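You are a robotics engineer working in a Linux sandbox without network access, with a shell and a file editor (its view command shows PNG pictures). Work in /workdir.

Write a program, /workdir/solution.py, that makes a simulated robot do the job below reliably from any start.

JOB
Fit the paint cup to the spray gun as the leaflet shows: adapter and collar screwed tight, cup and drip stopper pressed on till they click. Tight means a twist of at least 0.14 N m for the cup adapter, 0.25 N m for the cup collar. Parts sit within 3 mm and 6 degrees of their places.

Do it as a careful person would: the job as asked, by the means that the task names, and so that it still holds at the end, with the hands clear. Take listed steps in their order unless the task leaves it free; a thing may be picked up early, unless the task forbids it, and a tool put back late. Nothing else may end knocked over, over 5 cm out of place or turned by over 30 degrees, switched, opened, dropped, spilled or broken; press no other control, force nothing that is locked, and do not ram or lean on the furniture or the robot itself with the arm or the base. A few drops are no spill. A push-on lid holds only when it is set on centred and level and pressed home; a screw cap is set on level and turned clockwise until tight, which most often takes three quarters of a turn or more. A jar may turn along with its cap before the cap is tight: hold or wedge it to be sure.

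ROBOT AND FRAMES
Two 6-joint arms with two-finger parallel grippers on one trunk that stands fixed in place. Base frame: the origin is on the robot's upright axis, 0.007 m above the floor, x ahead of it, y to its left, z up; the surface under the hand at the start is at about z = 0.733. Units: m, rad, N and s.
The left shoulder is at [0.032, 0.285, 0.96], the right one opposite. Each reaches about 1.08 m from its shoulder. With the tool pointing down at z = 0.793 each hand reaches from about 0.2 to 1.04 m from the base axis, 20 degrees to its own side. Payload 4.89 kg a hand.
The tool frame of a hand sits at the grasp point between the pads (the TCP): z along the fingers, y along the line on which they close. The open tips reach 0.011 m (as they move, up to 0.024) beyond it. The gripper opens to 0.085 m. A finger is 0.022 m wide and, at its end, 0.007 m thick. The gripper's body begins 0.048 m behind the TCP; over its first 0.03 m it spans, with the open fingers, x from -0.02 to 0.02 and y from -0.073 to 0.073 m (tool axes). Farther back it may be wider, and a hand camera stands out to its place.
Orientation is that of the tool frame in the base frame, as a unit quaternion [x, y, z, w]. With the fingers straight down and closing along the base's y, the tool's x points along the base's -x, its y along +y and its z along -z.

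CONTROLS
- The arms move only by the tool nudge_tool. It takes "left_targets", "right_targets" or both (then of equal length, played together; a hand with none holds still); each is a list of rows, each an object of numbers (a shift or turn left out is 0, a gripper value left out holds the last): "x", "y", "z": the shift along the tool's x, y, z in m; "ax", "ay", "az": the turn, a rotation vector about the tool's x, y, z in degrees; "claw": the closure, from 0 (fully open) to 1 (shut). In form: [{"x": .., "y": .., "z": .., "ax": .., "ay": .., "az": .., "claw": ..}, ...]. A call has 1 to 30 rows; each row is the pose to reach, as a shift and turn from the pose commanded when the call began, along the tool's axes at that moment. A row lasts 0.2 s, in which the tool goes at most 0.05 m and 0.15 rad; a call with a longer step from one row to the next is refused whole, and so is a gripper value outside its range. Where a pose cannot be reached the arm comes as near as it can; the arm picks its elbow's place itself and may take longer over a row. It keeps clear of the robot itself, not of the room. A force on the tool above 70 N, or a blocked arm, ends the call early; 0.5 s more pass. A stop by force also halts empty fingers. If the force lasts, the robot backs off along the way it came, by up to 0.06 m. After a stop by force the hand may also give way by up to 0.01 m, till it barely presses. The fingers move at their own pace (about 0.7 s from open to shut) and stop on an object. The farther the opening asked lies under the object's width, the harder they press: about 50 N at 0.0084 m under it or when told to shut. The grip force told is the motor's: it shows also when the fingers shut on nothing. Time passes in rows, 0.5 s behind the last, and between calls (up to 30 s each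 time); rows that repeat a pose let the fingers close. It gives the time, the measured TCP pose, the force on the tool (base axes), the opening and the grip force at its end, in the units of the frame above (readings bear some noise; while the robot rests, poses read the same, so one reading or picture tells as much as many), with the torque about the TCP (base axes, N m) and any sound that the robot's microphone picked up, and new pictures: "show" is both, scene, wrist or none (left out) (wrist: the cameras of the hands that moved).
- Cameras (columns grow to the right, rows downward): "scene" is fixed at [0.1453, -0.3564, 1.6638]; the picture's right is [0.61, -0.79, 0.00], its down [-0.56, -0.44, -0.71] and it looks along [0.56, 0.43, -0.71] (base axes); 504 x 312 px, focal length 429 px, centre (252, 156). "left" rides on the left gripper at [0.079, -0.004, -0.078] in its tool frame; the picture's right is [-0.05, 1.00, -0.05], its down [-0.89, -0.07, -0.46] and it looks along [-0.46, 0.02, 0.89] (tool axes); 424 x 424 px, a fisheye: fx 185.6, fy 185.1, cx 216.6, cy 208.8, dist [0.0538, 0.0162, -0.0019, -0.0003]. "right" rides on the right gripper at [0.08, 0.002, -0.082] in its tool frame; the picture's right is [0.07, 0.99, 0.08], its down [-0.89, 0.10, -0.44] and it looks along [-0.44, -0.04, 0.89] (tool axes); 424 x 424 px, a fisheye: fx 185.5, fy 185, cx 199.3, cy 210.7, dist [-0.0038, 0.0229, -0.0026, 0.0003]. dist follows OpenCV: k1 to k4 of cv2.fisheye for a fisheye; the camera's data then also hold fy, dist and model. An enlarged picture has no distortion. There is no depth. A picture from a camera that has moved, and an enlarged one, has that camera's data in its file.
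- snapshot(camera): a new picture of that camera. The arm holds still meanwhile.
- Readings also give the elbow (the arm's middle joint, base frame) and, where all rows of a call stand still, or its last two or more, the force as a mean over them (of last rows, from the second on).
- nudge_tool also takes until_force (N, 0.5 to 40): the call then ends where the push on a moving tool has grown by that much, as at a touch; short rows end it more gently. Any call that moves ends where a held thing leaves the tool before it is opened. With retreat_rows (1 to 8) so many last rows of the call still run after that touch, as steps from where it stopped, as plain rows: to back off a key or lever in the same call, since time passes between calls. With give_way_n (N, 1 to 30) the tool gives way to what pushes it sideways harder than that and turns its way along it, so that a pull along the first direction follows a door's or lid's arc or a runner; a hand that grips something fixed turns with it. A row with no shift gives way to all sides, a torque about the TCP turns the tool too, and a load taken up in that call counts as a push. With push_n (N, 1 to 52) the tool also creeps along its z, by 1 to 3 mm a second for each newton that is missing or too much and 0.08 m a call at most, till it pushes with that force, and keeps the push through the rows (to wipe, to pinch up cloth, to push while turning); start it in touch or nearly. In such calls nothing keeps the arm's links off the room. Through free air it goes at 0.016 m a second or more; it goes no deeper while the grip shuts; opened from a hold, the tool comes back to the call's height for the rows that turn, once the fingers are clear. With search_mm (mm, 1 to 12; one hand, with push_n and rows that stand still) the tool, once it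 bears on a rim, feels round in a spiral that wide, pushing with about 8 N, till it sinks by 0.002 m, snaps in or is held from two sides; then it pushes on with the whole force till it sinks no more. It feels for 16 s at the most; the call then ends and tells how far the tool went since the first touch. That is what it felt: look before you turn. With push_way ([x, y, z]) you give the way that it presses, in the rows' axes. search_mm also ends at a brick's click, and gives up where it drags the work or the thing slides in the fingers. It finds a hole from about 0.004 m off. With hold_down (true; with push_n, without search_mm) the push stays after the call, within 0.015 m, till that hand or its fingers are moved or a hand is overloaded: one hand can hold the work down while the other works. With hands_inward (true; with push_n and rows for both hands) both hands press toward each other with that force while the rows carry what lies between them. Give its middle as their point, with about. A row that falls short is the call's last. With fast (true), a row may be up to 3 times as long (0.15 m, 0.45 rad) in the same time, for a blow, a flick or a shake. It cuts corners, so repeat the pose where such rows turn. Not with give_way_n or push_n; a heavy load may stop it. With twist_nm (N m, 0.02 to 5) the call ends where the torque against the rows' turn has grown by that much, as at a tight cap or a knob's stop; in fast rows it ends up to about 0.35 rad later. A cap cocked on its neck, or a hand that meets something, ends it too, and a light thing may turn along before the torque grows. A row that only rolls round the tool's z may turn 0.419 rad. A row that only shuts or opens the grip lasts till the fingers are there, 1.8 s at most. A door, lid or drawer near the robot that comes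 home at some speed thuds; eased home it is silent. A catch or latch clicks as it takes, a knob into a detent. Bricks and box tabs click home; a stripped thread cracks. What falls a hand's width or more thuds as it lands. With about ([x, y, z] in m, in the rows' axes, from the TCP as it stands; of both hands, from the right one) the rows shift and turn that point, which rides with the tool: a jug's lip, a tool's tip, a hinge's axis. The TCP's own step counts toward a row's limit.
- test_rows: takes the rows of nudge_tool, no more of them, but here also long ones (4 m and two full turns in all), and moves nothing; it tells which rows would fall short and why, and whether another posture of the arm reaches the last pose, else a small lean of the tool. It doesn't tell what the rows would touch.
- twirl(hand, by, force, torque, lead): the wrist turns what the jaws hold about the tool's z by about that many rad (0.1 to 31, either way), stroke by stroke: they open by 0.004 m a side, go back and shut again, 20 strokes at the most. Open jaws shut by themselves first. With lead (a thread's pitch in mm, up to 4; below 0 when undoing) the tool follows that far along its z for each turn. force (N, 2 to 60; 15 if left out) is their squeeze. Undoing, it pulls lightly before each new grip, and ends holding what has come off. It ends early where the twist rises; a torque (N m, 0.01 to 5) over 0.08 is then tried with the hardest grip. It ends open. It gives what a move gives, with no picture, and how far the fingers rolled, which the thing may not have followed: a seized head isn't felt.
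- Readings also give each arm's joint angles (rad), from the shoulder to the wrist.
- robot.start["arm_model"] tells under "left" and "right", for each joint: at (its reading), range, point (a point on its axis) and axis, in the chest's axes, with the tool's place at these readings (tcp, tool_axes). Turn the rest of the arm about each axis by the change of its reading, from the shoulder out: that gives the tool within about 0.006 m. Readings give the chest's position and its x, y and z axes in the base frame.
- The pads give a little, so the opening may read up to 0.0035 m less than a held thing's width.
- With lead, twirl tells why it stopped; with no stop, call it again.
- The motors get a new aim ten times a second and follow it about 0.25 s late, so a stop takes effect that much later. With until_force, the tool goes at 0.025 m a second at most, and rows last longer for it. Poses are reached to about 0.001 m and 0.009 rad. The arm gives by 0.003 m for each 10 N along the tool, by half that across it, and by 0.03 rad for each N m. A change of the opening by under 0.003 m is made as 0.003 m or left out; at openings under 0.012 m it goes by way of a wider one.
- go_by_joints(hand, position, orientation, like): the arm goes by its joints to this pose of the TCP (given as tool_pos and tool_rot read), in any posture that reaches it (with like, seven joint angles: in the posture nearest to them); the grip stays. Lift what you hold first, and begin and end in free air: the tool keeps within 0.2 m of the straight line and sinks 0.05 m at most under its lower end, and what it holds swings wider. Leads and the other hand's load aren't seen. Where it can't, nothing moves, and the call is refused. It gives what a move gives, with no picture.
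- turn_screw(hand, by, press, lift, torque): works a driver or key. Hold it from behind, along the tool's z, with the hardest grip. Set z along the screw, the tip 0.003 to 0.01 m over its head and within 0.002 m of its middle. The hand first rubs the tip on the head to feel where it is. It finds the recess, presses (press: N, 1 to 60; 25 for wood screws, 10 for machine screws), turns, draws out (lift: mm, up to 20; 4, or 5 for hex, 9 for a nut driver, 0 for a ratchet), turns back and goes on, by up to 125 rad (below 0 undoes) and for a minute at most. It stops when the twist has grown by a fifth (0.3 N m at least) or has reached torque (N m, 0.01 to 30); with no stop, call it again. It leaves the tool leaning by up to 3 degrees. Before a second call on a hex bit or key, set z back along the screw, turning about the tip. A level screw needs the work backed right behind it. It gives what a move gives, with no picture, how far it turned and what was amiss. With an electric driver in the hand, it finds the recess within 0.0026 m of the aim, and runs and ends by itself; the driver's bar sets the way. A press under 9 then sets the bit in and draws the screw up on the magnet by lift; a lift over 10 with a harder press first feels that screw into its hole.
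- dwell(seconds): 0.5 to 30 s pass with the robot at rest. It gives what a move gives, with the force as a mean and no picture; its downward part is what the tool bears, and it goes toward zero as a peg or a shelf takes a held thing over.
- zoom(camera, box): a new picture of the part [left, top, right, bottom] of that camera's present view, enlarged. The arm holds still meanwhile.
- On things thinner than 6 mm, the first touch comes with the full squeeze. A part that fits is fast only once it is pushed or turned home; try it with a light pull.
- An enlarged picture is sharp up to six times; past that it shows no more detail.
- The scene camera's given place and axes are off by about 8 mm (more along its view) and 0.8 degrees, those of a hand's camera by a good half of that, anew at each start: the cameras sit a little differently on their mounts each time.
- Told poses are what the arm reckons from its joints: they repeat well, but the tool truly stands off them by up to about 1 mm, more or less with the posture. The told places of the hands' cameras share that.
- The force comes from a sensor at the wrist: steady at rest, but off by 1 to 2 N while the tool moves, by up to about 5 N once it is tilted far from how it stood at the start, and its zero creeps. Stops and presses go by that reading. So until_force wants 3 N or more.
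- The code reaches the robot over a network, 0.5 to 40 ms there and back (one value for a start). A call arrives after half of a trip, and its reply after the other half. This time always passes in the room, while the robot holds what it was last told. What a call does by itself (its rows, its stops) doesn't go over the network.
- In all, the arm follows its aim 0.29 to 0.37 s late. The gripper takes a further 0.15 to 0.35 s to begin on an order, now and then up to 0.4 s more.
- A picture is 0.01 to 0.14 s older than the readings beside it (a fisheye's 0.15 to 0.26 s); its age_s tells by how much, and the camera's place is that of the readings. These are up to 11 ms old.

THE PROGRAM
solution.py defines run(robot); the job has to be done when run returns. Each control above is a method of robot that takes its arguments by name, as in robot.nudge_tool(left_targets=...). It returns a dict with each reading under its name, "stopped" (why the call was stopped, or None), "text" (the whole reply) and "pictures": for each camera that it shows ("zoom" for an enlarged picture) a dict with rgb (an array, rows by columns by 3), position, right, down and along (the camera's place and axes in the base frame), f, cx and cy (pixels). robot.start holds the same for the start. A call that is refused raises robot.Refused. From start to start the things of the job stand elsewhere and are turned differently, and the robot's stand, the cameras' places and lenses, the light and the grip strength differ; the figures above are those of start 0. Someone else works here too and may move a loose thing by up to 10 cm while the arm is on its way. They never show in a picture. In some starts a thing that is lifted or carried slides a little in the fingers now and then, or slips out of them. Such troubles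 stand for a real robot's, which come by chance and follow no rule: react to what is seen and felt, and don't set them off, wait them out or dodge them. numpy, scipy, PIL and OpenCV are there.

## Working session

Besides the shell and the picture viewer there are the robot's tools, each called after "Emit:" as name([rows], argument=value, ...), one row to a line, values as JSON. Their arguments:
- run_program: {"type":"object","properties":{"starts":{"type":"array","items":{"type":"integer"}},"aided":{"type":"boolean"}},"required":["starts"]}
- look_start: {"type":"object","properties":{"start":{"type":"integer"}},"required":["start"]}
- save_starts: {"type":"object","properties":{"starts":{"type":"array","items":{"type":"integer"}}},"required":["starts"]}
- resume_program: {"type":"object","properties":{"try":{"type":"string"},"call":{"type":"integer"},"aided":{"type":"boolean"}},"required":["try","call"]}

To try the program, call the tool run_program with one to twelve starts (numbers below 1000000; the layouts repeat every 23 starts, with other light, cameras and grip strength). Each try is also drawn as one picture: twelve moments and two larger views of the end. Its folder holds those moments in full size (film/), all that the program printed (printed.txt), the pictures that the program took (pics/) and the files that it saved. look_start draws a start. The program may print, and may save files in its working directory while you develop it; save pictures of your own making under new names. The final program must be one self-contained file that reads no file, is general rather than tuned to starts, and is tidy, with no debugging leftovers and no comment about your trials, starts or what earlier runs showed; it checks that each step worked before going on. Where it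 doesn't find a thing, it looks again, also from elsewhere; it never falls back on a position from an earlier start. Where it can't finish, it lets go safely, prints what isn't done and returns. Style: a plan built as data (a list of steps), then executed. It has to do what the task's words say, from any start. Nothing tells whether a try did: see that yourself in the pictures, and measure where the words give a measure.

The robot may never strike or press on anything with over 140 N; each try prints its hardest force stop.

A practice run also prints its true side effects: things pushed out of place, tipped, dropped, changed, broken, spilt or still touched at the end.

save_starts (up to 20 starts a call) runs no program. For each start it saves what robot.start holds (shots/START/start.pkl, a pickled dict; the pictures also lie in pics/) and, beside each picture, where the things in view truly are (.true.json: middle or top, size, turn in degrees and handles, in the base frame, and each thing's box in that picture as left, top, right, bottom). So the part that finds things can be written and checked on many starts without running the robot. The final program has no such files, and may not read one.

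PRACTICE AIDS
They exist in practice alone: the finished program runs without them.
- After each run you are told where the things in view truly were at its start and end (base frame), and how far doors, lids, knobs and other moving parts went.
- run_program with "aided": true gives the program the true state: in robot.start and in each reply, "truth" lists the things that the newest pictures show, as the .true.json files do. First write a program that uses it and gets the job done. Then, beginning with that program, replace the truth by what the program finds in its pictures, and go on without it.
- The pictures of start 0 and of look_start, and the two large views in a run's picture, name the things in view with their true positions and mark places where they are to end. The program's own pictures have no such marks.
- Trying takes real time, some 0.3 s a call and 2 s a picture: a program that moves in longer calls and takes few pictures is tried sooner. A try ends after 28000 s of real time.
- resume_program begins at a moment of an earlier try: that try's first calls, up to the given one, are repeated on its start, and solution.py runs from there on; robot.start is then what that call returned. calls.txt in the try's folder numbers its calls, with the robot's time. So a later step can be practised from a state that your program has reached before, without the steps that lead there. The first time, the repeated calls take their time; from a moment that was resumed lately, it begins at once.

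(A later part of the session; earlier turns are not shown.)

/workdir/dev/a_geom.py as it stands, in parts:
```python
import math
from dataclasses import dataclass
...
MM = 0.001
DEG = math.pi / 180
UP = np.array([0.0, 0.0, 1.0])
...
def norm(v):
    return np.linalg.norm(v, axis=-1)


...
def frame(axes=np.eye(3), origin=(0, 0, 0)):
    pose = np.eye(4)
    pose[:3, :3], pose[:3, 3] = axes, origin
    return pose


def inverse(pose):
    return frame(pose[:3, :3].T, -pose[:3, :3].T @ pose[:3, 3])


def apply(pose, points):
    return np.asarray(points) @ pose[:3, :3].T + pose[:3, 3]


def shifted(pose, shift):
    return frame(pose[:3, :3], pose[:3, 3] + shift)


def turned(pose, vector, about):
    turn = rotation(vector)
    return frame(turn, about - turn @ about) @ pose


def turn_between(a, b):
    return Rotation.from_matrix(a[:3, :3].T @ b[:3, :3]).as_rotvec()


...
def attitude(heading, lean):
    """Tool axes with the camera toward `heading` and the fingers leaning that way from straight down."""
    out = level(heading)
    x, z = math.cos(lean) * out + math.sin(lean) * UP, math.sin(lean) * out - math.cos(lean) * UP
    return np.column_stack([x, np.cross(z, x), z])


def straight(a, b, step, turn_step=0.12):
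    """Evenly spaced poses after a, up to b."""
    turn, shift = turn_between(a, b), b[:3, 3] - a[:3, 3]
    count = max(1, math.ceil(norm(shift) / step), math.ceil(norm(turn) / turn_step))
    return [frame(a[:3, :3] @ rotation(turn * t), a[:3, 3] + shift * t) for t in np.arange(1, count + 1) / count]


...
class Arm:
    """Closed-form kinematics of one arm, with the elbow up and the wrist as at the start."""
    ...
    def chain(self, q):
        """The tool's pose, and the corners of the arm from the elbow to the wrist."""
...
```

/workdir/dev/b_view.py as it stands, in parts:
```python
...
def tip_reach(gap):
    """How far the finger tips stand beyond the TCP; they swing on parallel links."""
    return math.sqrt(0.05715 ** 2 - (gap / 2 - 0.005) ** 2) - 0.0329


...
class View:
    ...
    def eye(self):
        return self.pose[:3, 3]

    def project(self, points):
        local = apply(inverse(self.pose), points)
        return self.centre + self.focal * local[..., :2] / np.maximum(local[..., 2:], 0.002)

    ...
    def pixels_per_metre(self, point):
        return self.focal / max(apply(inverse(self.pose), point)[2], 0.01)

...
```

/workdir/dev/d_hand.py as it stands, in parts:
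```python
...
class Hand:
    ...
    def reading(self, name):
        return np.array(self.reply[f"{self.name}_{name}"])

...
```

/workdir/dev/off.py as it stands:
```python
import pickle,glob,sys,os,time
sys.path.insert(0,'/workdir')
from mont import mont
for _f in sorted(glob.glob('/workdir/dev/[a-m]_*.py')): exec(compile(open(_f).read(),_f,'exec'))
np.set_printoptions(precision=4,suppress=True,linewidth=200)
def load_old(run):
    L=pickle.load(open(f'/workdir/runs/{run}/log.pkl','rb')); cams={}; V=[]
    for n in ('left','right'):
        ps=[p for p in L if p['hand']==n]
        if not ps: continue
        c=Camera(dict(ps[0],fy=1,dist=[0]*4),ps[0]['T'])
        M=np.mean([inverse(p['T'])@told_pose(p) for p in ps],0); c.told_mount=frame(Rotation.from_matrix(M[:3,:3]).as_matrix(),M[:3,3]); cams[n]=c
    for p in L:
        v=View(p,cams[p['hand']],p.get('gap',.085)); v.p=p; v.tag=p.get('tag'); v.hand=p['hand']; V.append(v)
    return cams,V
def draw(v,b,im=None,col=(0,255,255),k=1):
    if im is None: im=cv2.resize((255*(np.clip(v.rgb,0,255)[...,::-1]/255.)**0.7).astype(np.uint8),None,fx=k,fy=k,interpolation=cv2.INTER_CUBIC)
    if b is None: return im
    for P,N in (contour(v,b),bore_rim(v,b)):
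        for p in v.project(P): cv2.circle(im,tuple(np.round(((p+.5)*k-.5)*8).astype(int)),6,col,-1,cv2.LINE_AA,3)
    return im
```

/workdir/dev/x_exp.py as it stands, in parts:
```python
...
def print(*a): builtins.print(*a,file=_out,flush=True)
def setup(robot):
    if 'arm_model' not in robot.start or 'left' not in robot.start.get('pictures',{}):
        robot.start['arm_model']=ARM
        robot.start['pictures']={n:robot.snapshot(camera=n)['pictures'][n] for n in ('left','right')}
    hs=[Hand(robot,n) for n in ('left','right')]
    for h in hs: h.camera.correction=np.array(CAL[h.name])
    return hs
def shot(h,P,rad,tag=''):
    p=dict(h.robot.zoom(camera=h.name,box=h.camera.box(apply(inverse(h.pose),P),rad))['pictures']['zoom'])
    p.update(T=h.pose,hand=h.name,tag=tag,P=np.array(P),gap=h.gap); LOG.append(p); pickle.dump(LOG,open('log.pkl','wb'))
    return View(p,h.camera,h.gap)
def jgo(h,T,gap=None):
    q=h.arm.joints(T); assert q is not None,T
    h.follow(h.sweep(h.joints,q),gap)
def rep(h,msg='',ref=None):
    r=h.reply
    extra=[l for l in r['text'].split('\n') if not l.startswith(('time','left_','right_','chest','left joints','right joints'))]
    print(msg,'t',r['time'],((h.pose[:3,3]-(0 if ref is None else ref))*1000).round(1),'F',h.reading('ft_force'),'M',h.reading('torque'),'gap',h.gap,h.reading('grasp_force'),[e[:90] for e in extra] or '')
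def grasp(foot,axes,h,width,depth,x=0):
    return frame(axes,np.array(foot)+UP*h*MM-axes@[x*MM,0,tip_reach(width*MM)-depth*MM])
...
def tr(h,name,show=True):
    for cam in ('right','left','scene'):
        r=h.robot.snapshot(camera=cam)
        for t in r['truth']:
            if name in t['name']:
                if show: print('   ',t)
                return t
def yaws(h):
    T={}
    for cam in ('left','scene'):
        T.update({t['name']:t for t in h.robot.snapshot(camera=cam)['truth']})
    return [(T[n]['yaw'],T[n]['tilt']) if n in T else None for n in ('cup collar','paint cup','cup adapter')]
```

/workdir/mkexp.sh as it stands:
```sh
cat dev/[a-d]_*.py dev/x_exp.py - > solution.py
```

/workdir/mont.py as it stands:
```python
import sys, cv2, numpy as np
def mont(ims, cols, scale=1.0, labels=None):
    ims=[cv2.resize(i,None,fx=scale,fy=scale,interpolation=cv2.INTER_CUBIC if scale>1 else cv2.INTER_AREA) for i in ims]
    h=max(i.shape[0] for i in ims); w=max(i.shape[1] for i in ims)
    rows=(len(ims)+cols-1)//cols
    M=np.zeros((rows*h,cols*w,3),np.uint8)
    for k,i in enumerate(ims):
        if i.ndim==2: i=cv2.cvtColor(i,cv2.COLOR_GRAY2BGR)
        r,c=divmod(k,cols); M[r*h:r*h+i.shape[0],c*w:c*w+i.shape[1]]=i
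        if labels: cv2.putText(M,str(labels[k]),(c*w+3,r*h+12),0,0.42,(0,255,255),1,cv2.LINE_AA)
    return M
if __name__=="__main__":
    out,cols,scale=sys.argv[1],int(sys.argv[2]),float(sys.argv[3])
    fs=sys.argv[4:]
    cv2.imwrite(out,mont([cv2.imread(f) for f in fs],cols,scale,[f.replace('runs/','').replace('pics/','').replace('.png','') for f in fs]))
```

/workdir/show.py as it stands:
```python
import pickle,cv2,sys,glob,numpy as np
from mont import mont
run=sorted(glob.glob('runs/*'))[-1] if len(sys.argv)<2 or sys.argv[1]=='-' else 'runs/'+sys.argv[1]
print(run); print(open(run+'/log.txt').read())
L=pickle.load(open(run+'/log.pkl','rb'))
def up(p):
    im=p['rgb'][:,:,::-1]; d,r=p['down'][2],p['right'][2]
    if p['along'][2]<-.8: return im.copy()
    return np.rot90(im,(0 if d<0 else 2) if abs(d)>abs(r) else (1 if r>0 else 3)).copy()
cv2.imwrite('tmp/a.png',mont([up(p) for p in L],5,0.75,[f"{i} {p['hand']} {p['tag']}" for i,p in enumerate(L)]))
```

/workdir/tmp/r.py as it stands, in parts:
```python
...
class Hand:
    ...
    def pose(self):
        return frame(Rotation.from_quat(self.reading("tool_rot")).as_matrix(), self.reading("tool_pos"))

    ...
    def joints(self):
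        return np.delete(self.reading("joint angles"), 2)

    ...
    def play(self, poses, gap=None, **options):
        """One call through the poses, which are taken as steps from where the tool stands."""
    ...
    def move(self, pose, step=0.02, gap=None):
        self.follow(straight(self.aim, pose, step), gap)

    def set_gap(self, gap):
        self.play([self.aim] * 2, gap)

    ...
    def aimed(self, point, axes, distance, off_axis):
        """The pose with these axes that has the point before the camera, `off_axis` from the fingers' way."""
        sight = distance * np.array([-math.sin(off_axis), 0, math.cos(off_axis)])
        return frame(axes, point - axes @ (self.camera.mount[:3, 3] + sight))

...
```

```bash
cd /workdir && python3 show.py | cut -c1-200
```

```text
runs/017_start0
twist t 664.3 [0.  0.1 0. ] F [-0.3 -0.8 -1.3] M [ 0.15 -0.13  0.07] gap 0.0554 49.4 
twist t 666.5 [-0.3  0.3  0. ] F [-0.4 -1.  -0.7] M [ 0.15 -0.19  0.05] gap 0.0554 50.4 
twist t 668.8 [-0.3  0.3  0. ] F [-0.6 -1.6 -0.7] M [ 0.23 -0.18  0.08] gap 0.0554 49.9 
  turn -123.9 [(-80.0, 0), (119.0, 0), (-43.0, 0)]
twist t 672.3 [-0.4  0.   0.1] F [-1.5 -0.8  8. ] M [ 0.08 -0.13  0.03] gap 0.0554 49.9 
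twist t 674.5 [-0.4  0.2  0.1] F [-0.6 -0.8  7.9] M [ 0.11 -0.1   0.07] gap 0.0554 50.4 
twist t 676.7 [-0.6  0.1  0.1] F [-1.2 -0.7  7.4] M [ 0.07 -0.13  0.04] gap 0.0554 49.9 
  turn -129.9 [(-86.0, 0), (113.0, 0), (-43.0, 0)]
twist t 680.3 [-0.8  0.2  0. ] F [-3.  -1.2 15.7] M [ 0.26 -0.17  0.05] gap 0.0554 49.4 
twist t 682.5 [-0.9  0.3  0. ] F [-2.1 -1.  16.8] M [ 0.19 -0.14  0.07] gap 0.0554 49.9 
twist t 684.7 [-1.1  0.4 -0.3] F [-2.8 -0.8 17.4] M [ 0.17 -0.14  0.05] gap 0.0554 50.2 
  turn -135.8 [(-92.0, 0), (107.0, 0), (-43.0, 0)]
twist t 688.2 [-1.1  0.6 -0.6] F [-3.5 -1.4 25. ] M [ 0.26 -0.17  0.09] gap 0.0554 49.8 
twist t 690.5 [-1.2  0.8 -0.6] F [-4.3 -2.6 25.7] M [ 0.31 -0.21  0.1 ] gap 0.0554 50.4 
twist t 692.7 [-1.4  0.9 -0.5] F [-4.8 -2.3 25.9] M [ 0.24 -0.3   0.06] gap 0.0554 49.9 
  turn -141.9 [(-98.0, 0), (101.0, 0), (-44.0, 0)]
twist t 696.2 [-1.3  1.1 -0.3] F [-1.6 -2.1 -1.1] M [ 0.19 -0.41  0.07] gap 0.0554 49.3 
twist t 698.5 [-1.4  1.  -0.4] F [-1.5 -1.7 -1.5] M [-0.04 -0.39  0.07] gap 0.0554 49.7 
twist t 700.7 [-1.4  1.2 -0.4] F [-1.5 -0.9 -1.3] M [-0.1  -0.39  0.08] gap 0.0554 50.0 
  turn -147.9 [(-104.0, 0), (96.0, 0), (-45.0, 0)]
twist t 704.2 [-1.2  1.5 -0.5] F [-5.2 -1.4 -1.1] M [-0.2  -0.39  0.06] gap 0.0554 49.8 
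twist t 706.4 [-1.4  1.5 -0.5] F [-3.9 -2.8 -1.5] M [-0.15 -0.21  0.14] gap 0.0554 49.7 
twist t 708.7 [-1.5  1.6 -0.5] F [-4.6 -1.6 -1.4] M [-0.23 -0.31  0.1 ] gap 0.0554 50.3 
  turn -153.6 [(-110.0, 0), (91.0, 0), (-45.0, 0)]
twist t 712.2 [-1.5  1.9 -0.5] F [-7.7 -5.1 -1.6] M [-0.23 -0.31  0.11] gap 0.0554 50.0 
twist t 714.4 [-1.7  2.2 -0.6] F [-7.7 -5.8 -1.7] M [-0.11 -0.26  0.14] gap 0.0554 50.2 
twist t 716.6 [-1.7  2.3 -0.6] F [-8.  -5.3 -0.7] M [-0.26 -0.28  0.08] gap 0.0554 49.8 
  turn -159.6 [(-116.0, 0), (87.0, 0), (-45.0, 0)]
twist t 720.2 [-1.7  2.4 -0.6] F [-8.9 -3.6 -1.4] M [-0.24 -0.25  0.1 ] gap 0.0554 49.8 
twist t 722.4 [-1.7  2.5 -0.6] F [-8.7 -3.3 -1.4] M [-0.18 -0.27  0.12] gap 0.0554 49.9 
twist t 724.6 [-1.7  2.6 -0.6] F [-8.3 -3.3 -1.4] M [-0.2  -0.24  0.13] gap 0.0554 49.6 
  turn -165.4 [(-121.0, 0), (83.0, 0), (-45.0, 0)]
twist t 728.1 [-2.1  2.5 -0.7] F [-1.5  2.5 -1.6] M [-0.24 -0.13  0.16] gap 0.0554 49.4 
twist t 730.4 [-2.2  2.7 -0.7] F [-1.   0.8 -1.3] M [-0.29 -0.14  0.14] gap 0.0554 50.1 
twist t 732.6 [-2.1  3.  -0.6] F [-1.9  2.1 -1.2] M [-0.35 -0.03  0.12] gap 0.0554 49.0 
  turn -171.5 [(-128.0, 0), (78.0, 0), (-45.0, 0)]
twist t 736.1 [-2.5  3.4 -0.6] F [ 1.4 -3.2 -1.1] M [-0.26 -0.11  0.12] gap 0.0554 50.2 
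twist t 738.4 [-2.5  3.5 -0.6] F [ 1.3 -4.  -0.7] M [-0.23 -0.16  0.13] gap 0.0554 49.7 
twist t 740.6 [-2.7  3.4 -0.6] F [ 1.7 -2.9 -0.7] M [-0.27 -0.16  0.12] gap 0.0554 49.7 
  turn -177.8 [(-134.0, 0), (71.0, 0), (-45.0, 0)]
twist t 744.1 [-2.5  4.  -0.6] F [ 1.5 -8.6 -0.8] M [-0.23 -0.09  0.14] gap 0.0554 49.9 
twist t 746.3 [-2.5  4.1 -0.6] F [ 1.7 -8.7 -1.4] M [-0.09 -0.08  0.17] gap 0.0554 49.6 
twist t 748.6 [-2.5  4.3 -0.6] F [ 0.8 -8.5 -2. ] M [-0.16 -0.2   0.14] gap 0.0554 50.1 
  turn 176.1 [(-141.0, 0), (65.0, 0), (-45.0, 0)]
twist t 752.1 [-2.6  4.9 -0.7] F [  3.6 -11.   -1.6] M [-0.19 -0.19  0.12] gap 0.0554 49.6 
twist t 754.3 [-2.7  4.9 -0.7] F [ 4.8 -9.5 -1.7] M [-0.46 -0.05  0.07] gap 0.0554 50.3 
twist t 756.5 [-2.5  5.2 -0.7] F [  0.6 -13.2  -1.6] M [-0.26 -0.22  0.11] gap 0.0554 49.7 
  turn 170.3 [(-147.0, 0), (60.0, 0), (-45.0, 0)]
twist t 760.0 [-2.1  4.8 -0.7] F [-5.1 -2.7 -2.1] M [-0.2  -0.26  0.16] gap 0.0554 50.0 
twist t 762.3 [-2.1  4.9 -0.7] F [-3.8 -2.7 -1.2] M [-0.17 -0.09  0.18] gap 0.0554 49.8 
twist t 764.5 [-2.3  5.  -0.7] F [-3.  -2.6 -0.9] M [-0.09  0.21  0.18] gap 0.0554 49.9 
  turn 164.5 [(-152.0, 0), (54.0, 0), (-45.0, 0)]
```

```bash
cd /workdir && sh mkexp.sh <<'EOF'
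def run(robot):
    L,R=setup(robot)
    jgo(R,shifted(R.pose,[-.03,-.03,.08]))
    jgo(L,L.aimed(IN+UP*.08,attitude(-50*DEG,70*DEG),.36,0))
    top=IN+UP*(.0035+.0751)
    for name,h,w,d,seat in (('sieve',20,48.6,4,top-UP*.0138),('lid',17.5,36.8,3.5,top+UP*.0007),('collar',14,56.4,8,top+UP*(.0106-.021))):
        for attempt in range(3):
            xy=tr(R,name)['centre'][:2]
            foot=np.array([*xy,Z]); A=attitude((215 if name!='collar' else 190)*DEG,-25*DEG); G=grasp(foot,A,h,w,d)
            if not attempt: jgo(R,shifted(G,UP*.27),w*MM+.016)
            R.move(shifted(G,UP*.05),.04); R.move(G,.01); rep(R,name+' at',G[:3,3])
            if tr(R,name,0)['centre'][:2]==xy: break
            R.move(shifted(G,UP*.05),.04)
        R.set_gap(w*MM-(.005 if name!='collar' else .012)); rep(R,'grip',G[:3,3])
        R.move(shifted(G,UP*.05)); jgo(R,frame(A,[.7,0,Z+.3])); shot(R,apply(R.pose@inverse(G),foot+UP*.01),.035,'held')
        A=attitude(255*DEG,-25*DEG); P=grasp(seat,A,h,w,d); ref=P[:3,3]
        jgo(R,shifted(P,UP*.06)); R.move(shifted(P,UP*.03)); rep(R,'hover',ref)
        R.play(straight(R.aim,shifted(P,-UP*.004),.0016),until_force=5); rep(R,'down',ref)
        R.aim=shifted(P,UP*(R.pose[2,3]-P[2,3]))
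        shot(L,top+UP*.005,.035,'down')
        for f in (4,-4):
            R.play([shifted(R.aim,-UP*f*MM)]*3); rep(R,'push %d'%f,ref)
        if name=='collar': break
        R.set_gap(w*MM+.012); R.move(R.aim@frame(origin=[0,0,-.06])); shot(L,top+UP*.005,.035,'end'); shot(R,top+UP*.005,.035,'end'); tr(R,name)
    tr(R,'collar'); tr(R,'paint cup'); z0=R.aim[2,3]-P[2,3]
    for k in range(13):
        R.play([shifted(turned(R.aim,-UP*4*DEG*i,IN),-UP*(.002*(k==0)+i*4/360*.002)) for i in range(1,26)],twist_nm=.2); rep(R,'stroke',ref)
        y=yaws(R); print(y)
        if R.reply['stopped'] or y[1][0]<150: break
        z0-=.002*100/360
        R.set_gap(.07); R.move(shifted(P,UP*z0)); R.set_gap(.044)
    tr(R,'collar')
    shot(L,top+UP*.005,.035,'screwed')
    R.set_gap(.07); R.move(shifted(P,UP*z0)); R.move(R.aim@frame(origin=[0,0,-.06]));shot(R,top+UP*.005,.035,'end')
    jgo(L,L.aimed(R.pose[:3,3]-R.pose[:3,2]*.1,attitude(-30*DEG,80*DEG),.40,0)); shot(L,R.pose[:3,3]-R.pose[:3,2]*.1,.16,'hand')
EOF
```

```text
(no output)
```

Emit:
resume_program(try="013_start0", call=238, aided=true)

```text
start 0: the program crashed; ended at 632 s after 141 calls; force stops 0; side effects: none; picture: runs/018_start0/film.png
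truly, at the start (base frame, m): inlet strainer middle [0.605, 0.255, 0.748], turned -6.0 degrees; cup sieve middle [0.733, 0.122, 0.744], turned -141.0 degrees; cup lid middle [0.627, 0.064, 0.748], turned 128.0 degrees; cup adapter middle [0.804, -0.157, 0.746], turned 171.0 degrees; paint cup middle [0.719, -0.166, 0.757], turned -2.0 degrees; cup collar middle [0.88, -0.342, 0.745], turned -22.0 degrees; drip stopper middle [0.713, -0.038, 0.74], turned -125.0 degrees; cup holder middle [0.766, 0.301, 0.741], turned -49.0 degrees
truly, at the end (base frame, m): cup lid middle [0.852, 0.037, 0.959], turned 166.0 degrees; cup adapter middle [0.853, 0.037, 0.865], turned -42.0 degrees; paint cup middle [0.853, 0.037, 0.905], turned 151.0 degrees; cup collar middle [0.853, 0.037, 0.944], turned -56.0 degrees; drip stopper middle [0.713, -0.038, 0.74], turned -125.0 degrees; cup holder middle [0.766, 0.301, 0.741], turned -49.0 degrees; leaflet middle [1.096, 0.294, 0.859], turned -104.0 degrees
Traceback (most recent call last):
  File "solution.py", line 747, in run
    jgo(L,L.aimed(R.pose[:3,3]-R.pose[:3,2]*.1,attitude(-30*DEG,80*DEG),.40,0)); shot(L,R.pose[:3,3]-R.pose[:3,2]*.1,.16,'hand')
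    ~~~^^^^^^^^^^^^^^^^^^^^^^^^^^^^^^^^^^^^^^^^^^^^^^^^^^^^^^^^^^^^^^^^^^^^^^^^
  File "solution.py", line 689, in jgo
    q=h.arm.joints(T); assert q is not None,T
                              ^^^^^^^^^^^^^
AssertionError: [[ 0.1504 -0.5     0.8529  0.5444]
 [-0.0868 -0.866  -0.4924  0.1346]
 [ 0.9848  0.     -0.1736  1.0846]
 [ 0.      0.      0.      1.    ]]
```

```bash
cd /workdir && python3 show.py | cut -c1-170; tail -1 runs/018_start0/calls.txt
```

```text
runs/018_start0
    {'name': 'cup sieve', 'centre': [0.733, 0.122, 0.744], 'size': [0.048, 0.048, 0.023], 'yaw': -141.0, 'tilt': 0, 'foot_top_z': [0.733, 0.756]}
sieve at t 403.4 [ 0.7  0.3 -0.2] F [-1.3 -0.2 -1. ] M [ 0.04 -0.27 -0.05] gap 0.0648 0.1 
    {'name': 'cup sieve', 'centre': [0.776, 0.182, 0.744], 'size': [0.048, 0.048, 0.023], 'yaw': -138.0, 'tilt': 0, 'foot_top_z': [0.733, 0.756]}
sieve at t 407.5 [ 0.2 -0.1 -0.2] F [-0.8 -0.7 -0.6] M [ 0.1  -0.19 -0.01] gap 0.0648 0.1 
grip t 409.2 [ 0.1 -0.1 -0.1] F [-0.5 -0.9 -0.4] M [ 0.11 -0.15  0.01] gap 0.0475 19.2 
hover t 415.5 [ 0.5 -0.2 30. ] F [-1.5 -1.1 -1. ] M [ 0.17 -0.25 -0.07] gap 0.0475 19.3 
down t 420.8 [ 0.4 -0.2 -0.3] F [-0.9 -0.8  0. ] M [ 0.16 -0.17 -0.03] gap 0.0475 19.1 ['stopped in row 22 (right hand): the force on the tool changed by as much as was a
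push 4 t 422.0 [ 0.2 -0.2 -0.4] F [-1.1 -1.2  5.8] M [ 0.19 -0.07 -0.02] gap 0.0475 19.0 
push -4 t 423.2 [ 0.3 -0.2 -0.3] F [-0.9 -0.9 -0.3] M [ 0.16 -0.21 -0.05] gap 0.0475 19.1 
    {'name': 'cup sieve', 'centre': [0.852, 0.037, 0.94], 'size': [0.048, 0.048, 0.023], 'yaw': -98.0, 'tilt': 0, 'foot_top_z': [0.928, 0.951]}
    {'name': 'cup lid', 'centre': [0.627, 0.064, 0.748], 'size': [0.048, 0.048, 0.03], 'yaw': 128.0, 'tilt': 0, 'foot_top_z': [0.733, 0.763]}
lid at t 431.7 [ 0.5  0.  -0.6] F [-0.8 -0.3 -1.6] M [ 0.09 -0.23 -0.02] gap 0.0529 0.0 
grip t 433.3 [ 0.4  0.  -0.3] F [-1.1  0.4 -1.6] M [-0.01 -0.29 -0.06] gap 0.0364 19.6 
hover t 439.5 [ 0.1 -0.5 29.8] F [-0.5 -0.9 -0.6] M [ 0.11 -0.09 -0.01] gap 0.0364 19.0 
down t 444.6 [-0.  -0.5  0.3] F [-0.6 -0.9  0.4] M [ 0.17 -0.12 -0.02] gap 0.0364 19.3 ['stopped in row 22 (right hand): the force on the tool changed by as much as was a
push 4 t 445.9 [ 0.4 -0.2  0.2] F [-1.6 -1.3  5.7] M [ 0.23 -0.1  -0.04] gap 0.0364 19.7 
push -4 t 447.1 [ 0.4 -0.2  0.3] F [-1.1 -0.7 -1. ] M [ 0.18 -0.23 -0.06] gap 0.0364 19.3 
    {'name': 'cup lid', 'centre': [0.853, 0.037, 0.959], 'size': [0.048, 0.048, 0.03], 'yaw': 169.0, 'tilt': 0, 'foot_top_z': [0.944, 0.974]}
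    {'name': 'cup collar', 'centre': [0.88, -0.342, 0.745], 'size': [0.056, 0.056, 0.025], 'yaw': -22.0, 'tilt': 0, 'foot_top_z': [0.733, 0.758]}
collar at t 456.4 [ 0.7  0.2 -0.5] F [-0.9 -1.3 -1.2] M [ 0.16 -0.24  0.07] gap 0.0724 0.0 
grip t 458.0 [ 0.7  0.2 -0.5] F [-0.7 -1.6 -1. ] M [ 0.21 -0.22  0.08] gap 0.0544 45.0 
hover t 466.0 [ 0.8  0.1 30. ] F [-1.5 -0.7 -1.3] M [ 0.13 -0.25 -0.08] gap 0.0544 45.0 
down t 470.3 [0.3 0.2 5.6] F [-0.1 -0.5  0. ] M [ 0.17 -0.05  0.  ] gap 0.0544 45.9 ['stopped in row 19 (right hand): the force on the tool changed by as much as was aske
push 4 t 471.6 [0.2 0.1 5.6] F [-0.1 -0.4  6. ] M [0.13 0.06 0.05] gap 0.0544 45.3 
push -4 t 472.8 [0.3 0.2 5.6] F [ 0.4 -0.7 -0.4] M [ 0.2  -0.06  0.05] gap 0.0544 44.9 
    {'name': 'cup collar', 'centre': [0.852, 0.037, 0.951], 'size': [0.056, 0.056, 0.025], 'yaw': 42.0, 'tilt': 0, 'foot_top_z': [0.938, 0.963]}
    {'name': 'paint cup', 'centre': [0.852, 0.037, 0.905], 'size': [0.048, 0.048, 0.075], 'yaw': 154.0, 'tilt': 0, 'foot_top_z': [0.867, 0.942]}
stroke t 478.5 [-2.7  6.3  5.3] F [ 1.7 -2.5  3.8] M [ 0.04 -0.15  0.12] gap 0.0544 44.9 
[(-58.0, 0), (154.0, 0), (-39.0, 0)]
stroke t 491.7 [-2.8  6.3  4.6] F [-1.  -1.9 -0.8] M [ 0.01 -0.34  0.15] gap 0.0554 49.9 
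[(-158.0, 0), (154.0, 0), (-39.0, 0)]
stroke t 505.2 [-2.5  6.4  4. ] F [-1.  -1.1 -2. ] M [-0.01 -0.22  0.08] gap 0.0547 48.0 
[(102.0, 0), (154.0, 0), (-40.0, 0)]
stroke t 518.1 [-2.5  6.4  3.4] F [-1.9 -0.7 -1.3] M [-0.08 -0.44  0.13] gap 0.0551 49.8 
[(3.0, 0), (154.0, 0), (-39.0, 0)]
stroke t 530.6 [-2.9  6.4  3.3] F [ 0.  -0.7  2.7] M [ 0.05 -0.2   0.07] gap 0.0551 49.3 
[(-97.0, 0), (154.0, 0), (-40.0, 0)]
stroke t 546.0 [-3.   6.4  2.5] F [-1.8 -2.5 -0.7] M [ 0.   -0.14  0.11] gap 0.0547 48.8 
[(163.0, 0), (154.0, 0), (-40.0, 0)]
stroke t 558.4 [-2.9  6.2  1.9] F [ 0.4 -1.4  1.6] M [ 0.1  -0.14  0.09] gap 0.0554 49.6 
[(63.0, 0), (154.0, 0), (-40.0, 0)]
stroke t 572.9 [-2.5  6.2  1.4] F [ 1.5 -1.6  2.2] M [-0.17 -0.19  0.11] gap 0.0544 46.9 
[(-37.0, 0), (154.0, 0), (-40.0, 0)]
stroke t 588.0 [-2.5  6.4  0.7] F [ 0.7 -2.6 -1.3] M [-0.04 -0.26  0.08] gap 0.0554 49.8 
[(-137.0, 0), (154.0, 0), (-40.0, 0)]
stroke t 600.3 [-2.4  6.5  0.1] F [-0.8 -1.9 -1.8] M [ 0.07 -0.29  0.12] gap 0.0547 46.7 
[(123.0, 0), (154.0, 0), (-40.0, 0)]
stroke t 614.2 [-2.2  6.5 -0.3] F [ 2.4 -3.6  2. ] M [ 0.1  -0.08  0.07] gap 0.0551 49.8 
[(23.0, 0), (154.0, 0), (-40.0, 0)]
stroke t 626.4 [-2.5  4.9 -0.6] F [-0.6 -2.5 -1. ] M [ 0.23 -0.37 -0.05] gap 0.0551 48.5 ['stopped in row 21 (right hand): the torque grew by the amount asked; the comman
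[(-57.0, 0), (151.0, 0), (-42.0, 0)]
    {'name': 'cup collar', 'centre': [0.853, 0.037, 0.944], 'size': [0.056, 0.056, 0.025], 'yaw': -57.0, 'tilt': 0, 'foot_top_z': [0.932, 0.957]}

379 632.4 s zoom
```

View /workdir/tmp/a.png

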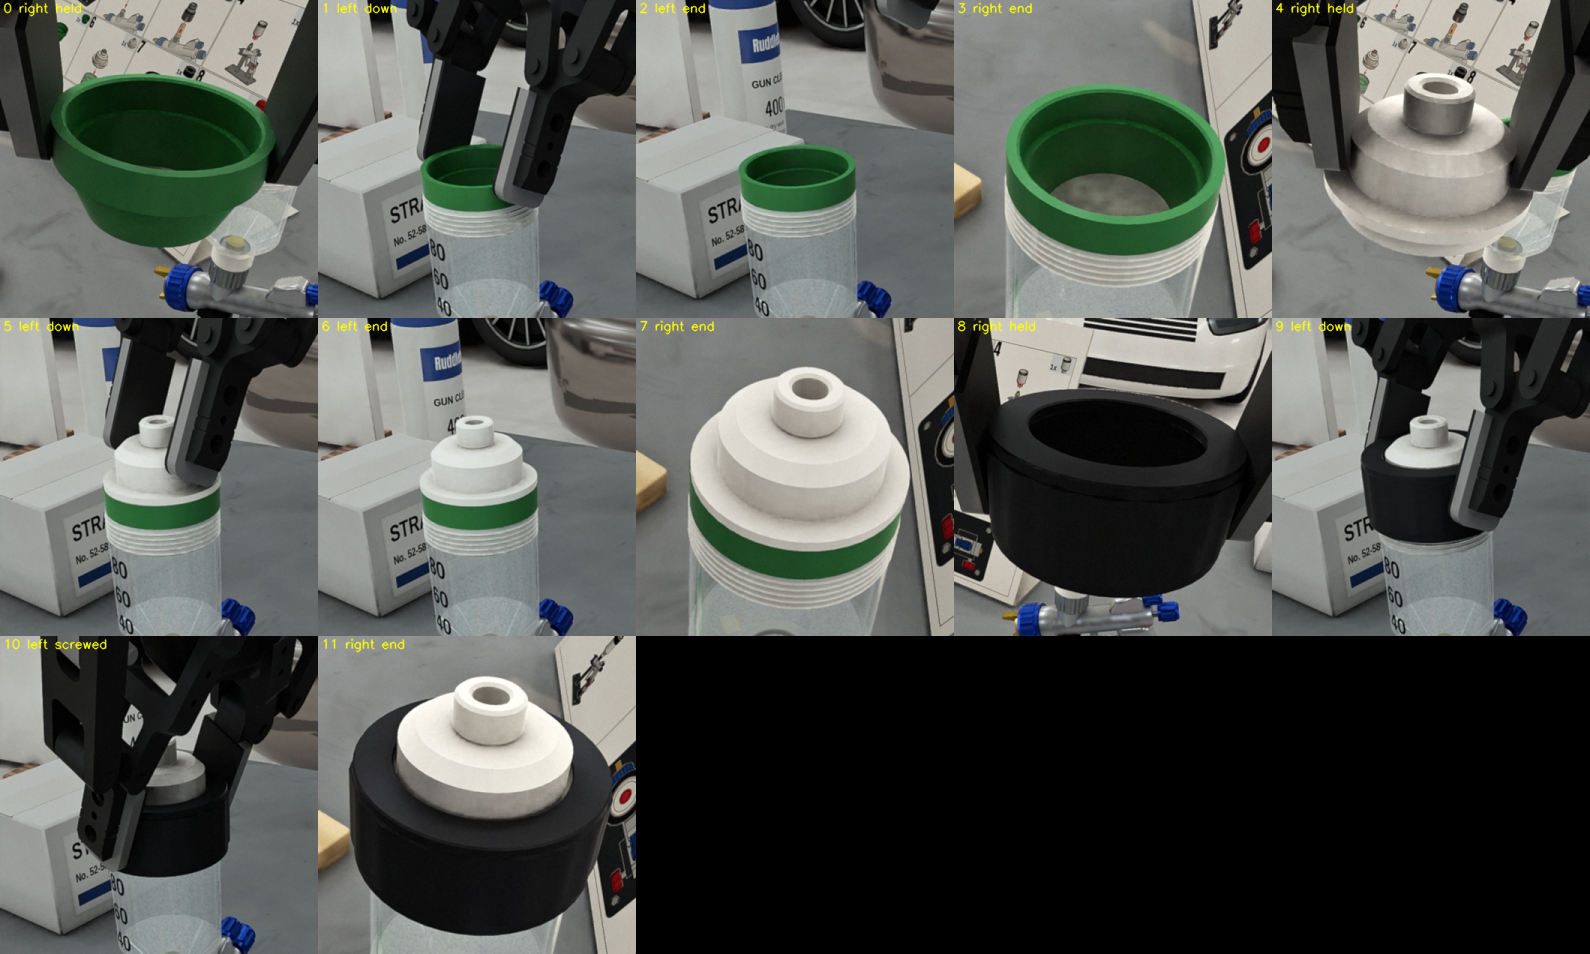

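```bash
cd /workdir && sh mkexp.sh <<'EOF'
def run(robot):
    L,R=setup(robot)
    jgo(R,shifted(R.pose,[-.1,-.1,.06]))
    P=np.array([.72,-.2,1.0])
    jgo(L,L.aimed(P+UP*.12,attitude(-55*DEG,80*DEG),.55,-10*DEG))
    for h in (215,125):
        jgo(R,frame(attitude(h*DEG,0),P)); shot(L,P+UP*.09,.13,'hand'); print(R.joints)
    shot(L,P+UP*.15,.25,'arm')
    jgo(R,frame(attitude(215*DEG,-70*DEG),[.85,-.1,1.1])); shot(L,[.65,-.2,1.1],.22,'arm'); print(R.joints)
    r=robot.test_rows(right_targets=[{'z':.01}]); print(r)
    r=robot.test_rows(right_targets=[{'z':.4}]); print(r)
    r=robot.dwell(seconds=.5); print(r)
EOF
```

```text
(no output)
```

Emit:
resume_program(try="018_start0", call=379, aided=true)

```text
start 0: the program crashed; ended at 634 s after 3 calls; force stops 0; side effects: none; picture: runs/019_start0/film.png
truly, at the start (base frame, m): inlet strainer middle [0.605, 0.255, 0.748], turned -6.0 degrees; cup sieve middle [0.733, 0.122, 0.744], turned -141.0 degrees; cup lid middle [0.627, 0.064, 0.748], turned 128.0 degrees; cup adapter middle [0.804, -0.157, 0.746], turned 171.0 degrees; paint cup middle [0.719, -0.166, 0.757], turned -2.0 degrees; cup collar middle [0.88, -0.342, 0.745], turned -22.0 degrees; drip stopper middle [0.713, -0.038, 0.74], turned -125.0 degrees; cup holder middle [0.766, 0.301, 0.741], turned -49.0 degrees
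truly, at the end (base frame, m): cup lid middle [0.852, 0.037, 0.959], turned 166.0 degrees; cup adapter middle [0.853, 0.037, 0.865], turned -42.0 degrees; paint cup middle [0.853, 0.037, 0.905], turned 151.0 degrees; cup collar middle [0.853, 0.037, 0.944], turned -56.0 degrees; drip stopper middle [0.713, -0.038, 0.74], turned -125.0 degrees; cup holder middle [0.766, 0.301, 0.741], turned -49.0 degrees
Traceback (most recent call last):
  File "solution.py", line 717, in run
    jgo(L,L.aimed(P+UP*.12,attitude(-55*DEG,80*DEG),.55,-10*DEG))
    ~~~^^^^^^^^^^^^^^^^^^^^^^^^^^^^^^^^^^^^^^^^^^^^^^^^^^^^^^^^^^
  File "solution.py", line 689, in jgo
    q=h.arm.joints(T); assert q is not None,T
                              ^^^^^^^^^^^^^
AssertionError: [[ 0.0996 -0.8192  0.5649  0.4387]
 [-0.1422 -0.5736 -0.8067  0.2028]
 [ 0.9848  0.     -0.1736  1.0341]
 [ 0.      0.      0.      1.    ]]
```

```bash
cd /workdir && python3 show.py | cut -c1-1500
```

```text
runs/019_start0
Traceback (most recent call last):
  File "/workdir/show.py", line 5, in <module>
    L=pickle.load(open(run+'/log.pkl','rb'))
                  ~~~~^^^^^^^^^^^^^^^^^^^^^
FileNotFoundError: [Errno 2] No such file or directory: 'runs/019_start0/log.pkl'
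```

```bash
cd /workdir && sh mkexp.sh <<'EOF'
def run(robot):
    L,R=setup(robot)
    jgo(R,shifted(R.pose,[-.1,-.1,.06]))
    P=np.array([.86,-.35,1.0]); jgo(R,frame(attitude(215*DEG,0),P))
    for lean in (80,70,60,50):
        T=L.aimed(P+UP*.12,attitude(-60*DEG,lean*DEG),.5,0)
        if L.arm.joints(T) is not None: break
    jgo(L,T); print(lean)
    for h in (210,120):
        jgo(R,frame(attitude(h*DEG,0),P)); shot(L,P+UP*.09,.13,'hand'); print(R.joints)
    shot(L,P+UP*.2-[.1,0,0],.25,'arm')
    jgo(R,frame(attitude(190*DEG,-70*DEG),[1.,-.35,1.1])); shot(L,[.8,-.35,1.1],.22,'arm'); print(R.joints)
    r=robot.test_rows(right_targets=[{'z':.01}]); print(r)
    r=robot.test_rows(right_targets=[{'z':.4}]); print(r)
    r=robot.dwell(seconds=.5); print(r['text'])
EOF
```

```text
(no output)
```

Emit:
resume_program(try="018_start0", call=379)

```text
start 0: the program ran to its end; ended at 647 s after 15 calls; force stops 0; side effects: none; picture: runs/020_start0/film.png
truly, at the start (base frame, m): inlet strainer middle [0.605, 0.255, 0.748], turned -6.0 degrees; cup sieve middle [0.733, 0.122, 0.744], turned -141.0 degrees; cup lid middle [0.627, 0.064, 0.748], turned 128.0 degrees; cup adapter middle [0.804, -0.157, 0.746], turned 171.0 degrees; paint cup middle [0.719, -0.166, 0.757], turned -2.0 degrees; cup collar middle [0.88, -0.342, 0.745], turned -22.0 degrees; drip stopper middle [0.713, -0.038, 0.74], turned -125.0 degrees; cup holder middle [0.766, 0.301, 0.741], turned -49.0 degrees
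truly, at the end (base frame, m): cup lid middle [0.852, 0.037, 0.959], turned 166.0 degrees; cup adapter middle [0.853, 0.037, 0.865], turned -42.0 degrees; paint cup middle [0.853, 0.037, 0.905], turned 151.0 degrees; cup collar middle [0.853, 0.037, 0.944], turned -56.0 degrees; drip stopper middle [0.713, -0.038, 0.74], turned -125.0 degrees; supply box middle [1.183, -0.225, 0.78], turned -95.0 degrees; spray can middle [1.298, -0.427, 0.834], turned -74.0 degrees
```

```bash
cd /workdir && python3 show.py | cut -c1-1200
```

```text
runs/020_start0
80
[-0.08   0.787  0.831  1.623  1.569 -0.613]
[-0.08   0.791  0.824  1.618  1.569  0.96 ]
[-0.145  0.824  1.168  3.199  1.269 -0.112]
{'stopped': None, 'text': 'every row is in reach', 'every row is in reach': '', 'pictures': {}}
{'stopped': None, 'text': 'right hand would fall short: row 1 (row 1: joint 3 at its end (1 is at the shoulder); short by 0.25 m and 0.0 rad; no clear posture reaches the last pose from here)', 'right hand would fall short': 'row 1 (row 1: joint 3 at its end (1 is at the shoulder); short by 0.25 m and 0.0 rad; no clear posture reaches the last pose from here)', 'pictures': {}}
time: 647.2
left_tool_pos: [0.6441, 0.0257, 1.1209]
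left_tool_rot: [0.663, -0.384, 0.557, 0.321]
left_ft_force: [-1.9, 2.5, -1.4]
left_mean force: [-1.6, 2.68, -1.15]
left_torque: [-0.24, -0.14, 0.01]
left_finger_gap: 0.0853
left_grasp_force: 0.0
left_joint angles: [0.113, 0.435, 0.0, 1.925, 3.644, 0.654, 2.909]
left_elbow: [0.237, 0.393, 1.3449]
right_tool_pos: [1.0015, -0.3486, 1.0996]
right_tool_rot: [-0.072, 0.816, 0.052, 0.572]
right_ft_force: [-0.7, 0.1, -3.9]
right_mean force: [-0.71, 0.25, -4.08]
right_torque: [0.09, -0.61, -0.07]
right_finger_gap: 0.0698
right_grasp_force: 0.1
right_joint angles: [-0.145, 0.826, 0.0, 1.166, 3.199, 1.267, -0.11]
right_elbow: [0.3701, -0.4581, 1.2479]
chest position: [0.0, 0.0001, 0.9599]
chest axes: [[1.0, 0.0, 0.0], [0.0, 1.0, 0.0], [0.0, 0.0, 1.0]]
```

```bash
cd /workdir && cat > tmp/t.py <<'EOF'
exec(open('dev/off.py').read())
cams,V=load_old('020_start0'); cal=pickle.load(open('tmp/cal0.pkl','rb')); cams['left'].correction=cal['left'][0]
st=pickle.load(open('shots/0/start.pkl','rb')); a=Arm(st,'right')
Q=[[-0.08,0.787,0.831,1.623,1.569,-0.613],[-0.08,0.791,0.824,1.618,1.569,0.96],[-0.08,0.791,0.824,1.618,1.569,0.96],[-0.145,0.824,1.168,3.199,1.269,-0.112]]
ims=[]
for i,(v,q) in enumerate(zip(V,Q)):
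    T,c=a.chain(np.array(q)); im=draw(v,None,k=2)
    if i<2:
        for z in np.arange(-.2,.03,.02):
            for u in np.arange(-.1,.13,.02):
                p=v.project(apply(T,[u,0,z] if i==0 else [0,u,z]))*2+.5; cv2.circle(im,tuple(p.astype(int)),3 if abs(u)<1e-6 or abs(z)<1e-6 or abs(z+.1)<1e-6 else 1,(0,255,255),-1)
    else:
        for p in [*c,T[:3,3]]:
            cv2.circle(im,tuple((v.project(p)*2).astype(int)),3,(0,255,255),-1); cv2.circle(im,tuple((v.project(p)*2).astype(int)),int(2*.06*v.pixels_per_metre(p)),(0,255,255),1)
    ims.append(im)
cv2.imwrite('tmp/a.png',mont(ims,2,.8))
EOF
python3 tmp/t.py
```

```text
(no output)
```

View /workdir/tmp/a.png

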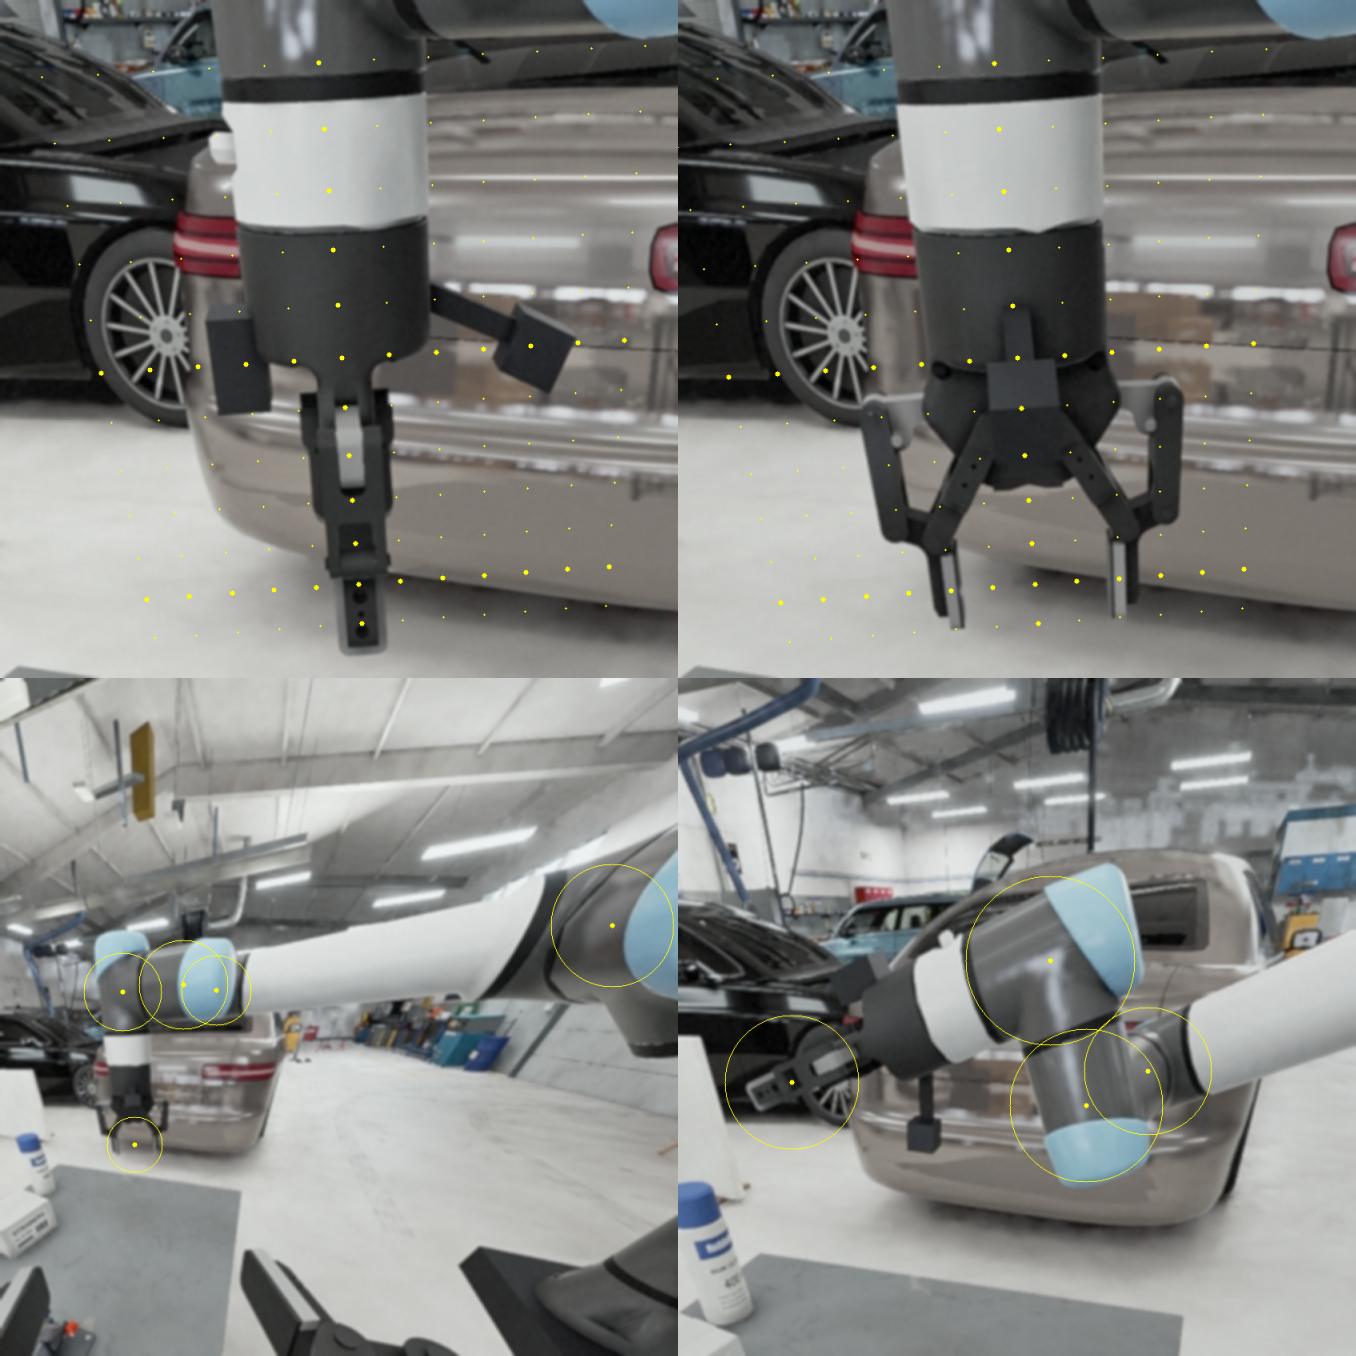

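```bash
cd /workdir && cat >> dev/d_hand.py <<'EOF'

    def balls(self, q, gap):
        """Balls (x, y, z, radius) that cover the hand and the arm."""
        tool, (elbow, first, second, wrist) = self.arm.chain(q)
        own = hand_balls(round(gap, 3))
        aside = second - first
        arm = [(*wrist, 0.068), (*second, 0.068), (*first, 0.06), (*(wrist + second) / 2, 0.045),
               (*(first + second) / 2, 0.045), (*elbow, 0.075), (*elbow + aside, 0.08)]
        arm += [(*point, 0.055) for point in np.linspace(elbow, first, 7)[1:-1]]
        return np.r_[np.c_[apply(tool, own[:, :3]), own[:, 3]], arm]


@functools.lru_cache
def hand_balls(gap):
    """Balls (x, y, z, radius) that cover the gripper and its camera, in the tool frame."""
    tip, face = tip_reach(gap) / MM, gap / 2 / MM
    finger = [(x, face + 4, tip - back, 4) for x in (-7, 0, 7) for back in (4, 11)]
    finger += [(x, face + 7, tip - back, 7) for x in (-4, 4) for back in (18, 27, 36)]
    finger += [(0, face + 12, tip - 45, 13), (0, face + 24, tip - 50, 12), (0, face / 2 + 44, tip / 2 - 67, 12),
               (0, 63, -84, 13)]
    finger += [(x, y, z, 10) for x in (-10, 10) for y, z in ((face * 0.7 + 9, tip * 0.7 - 54), (face * 0.4 + 11, -57))]
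    finger += [(0, 22, -76, 23), (-42, 20, -99, 24)]
    middle = [(0, 0, -68, 21), (81, 0, -98, 24), (55, 0, -113, 14)] + [(0, 0, z, 41) for z in (-115, -143, -172, -200)]
    return np.r_[finger, np.array(finger) * [1, -1, 1, 1], middle] * MM


def apart(a, b):
    """The least distance between two sets of balls."""
    return (norm(a[:, None, :3] - b[:, :3]) - a[:, None, 3] - b[:, 3]).min()
EOF
sed -i 's/^import math/import functools\nimport math/' dev/a_geom.py
sh mkexp.sh <<'EOF'
def rows(h,poses,gap=None):
    out=[]
    for p in poses:
        s=inverse(h.aim)@p; out.append(dict(zip(("x","y","z","ax","ay","az"),map(float,(*s[:3,3],*np.degrees(turn_between(np.eye(4),s)))))))
    return out
def mz(R,n=4):
    rs=[R.robot.dwell(seconds=.5) for _ in range(n)]
    return np.mean([[r['right_torque'][2],r['left_torque'][2]] for r in rs],0).round(3), np.std([r['right_torque'][2] for r in rs]).round(3)
def run(robot):
    L,R=setup(robot)
    foot=IN+UP*.0035; col=IN*[1,1,0]+UP*.932
    P=grasp(col,attitude(255*DEG,-25*DEG),14,56.4,8)
    jgo(R,P@frame(origin=[0,0,-.08]))
    H=grasp(foot,attitude(140*DEG,-72*DEG),37,48,8)
    jgo(L,shifted(H@frame(origin=[0,0,-.12]),UP*.03),.07); L.move(H@frame(origin=[0,0,-.06])); L.move(H,.01); rep(L,'hold',H[:3,3])
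    L.set_gap(.039); rep(L,'grip',H[:3,3])
    for lean,hs in ((-25,range(270,150,-15)),(-15,range(250,160,-30)),(-35,range(270,160,-30))):
      for h in hs:
        T=grasp(col,attitude(h*DEG,lean*DEG),14,56.4,8); q=R.arm.joints(T)
        if q is None: continue
        print(lean,h,round(apart(R.balls(q,.07),L.balls(L.joints,.048))*1000,1),robot.test_rows(right_targets=rows(R,[T@frame(origin=[0,0,-.08]),T]))['text'][:150])
    R.move(P,.01); rep(R,'at',P[:3,3]); print(mz(R))
    if norm(R.pose[:3,3]-P[:3,3])>.002: return
    R.set_gap(.044); rep(R,'grip',P[:3,3]); print(mz(R)); shot(R,col,.08); shot(L,col,.08)
    for k in range(14):
        R.play([turned(R.aim,-UP*3*DEG,IN)]*2); m=mz(R); print(k,m,R.reading('ft_force'),yaws(R))
        if m[0][0]>.33: break
    R.set_gap(.07); print(mz(R),yaws(R)); R.move(R.aim@frame(origin=[0,0,-.06]))
    L.set_gap(.07); L.move(H@frame(origin=[0,0,-.12])); print(yaws(R))
EOF
```

```text
(no output)
```

Emit:
resume_program(try="018_start0", call=379, aided=true)

```text
start 0: the program ran to its end; ended at 677 s after 60 calls; force stops 0; side effects: none; picture: runs/021_start0/film.png
truly, at the start (base frame, m): inlet strainer middle [0.605, 0.255, 0.748], turned -6.0 degrees; cup sieve middle [0.733, 0.122, 0.744], turned -141.0 degrees; cup lid middle [0.627, 0.064, 0.748], turned 128.0 degrees; cup adapter middle [0.804, -0.157, 0.746], turned 171.0 degrees; paint cup middle [0.719, -0.166, 0.757], turned -2.0 degrees; cup collar middle [0.88, -0.342, 0.745], turned -22.0 degrees; drip stopper middle [0.713, -0.038, 0.74], turned -125.0 degrees; cup holder middle [0.766, 0.301, 0.741], turned -49.0 degrees
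truly, at the end (base frame, m): inlet strainer middle [0.852, 0.037, 0.867], turned -5.0 degrees; cup sieve middle [0.852, 0.037, 0.94], turned -101.0 degrees; cup lid middle [0.852, 0.037, 0.959], turned 165.0 degrees; cup adapter middle [0.853, 0.037, 0.865], turned -42.0 degrees; paint cup middle [0.853, 0.037, 0.905], turned 150.0 degrees; cup collar middle [0.853, 0.037, 0.944], turned -61.0 degrees; drip stopper middle [0.713, -0.038, 0.74], turned -125.0 degrees; cup holder middle [0.766, 0.301, 0.741], turned -49.0 degrees; leaflet middle [1.096, 0.294, 0.859], turned -104.0 degrees
```

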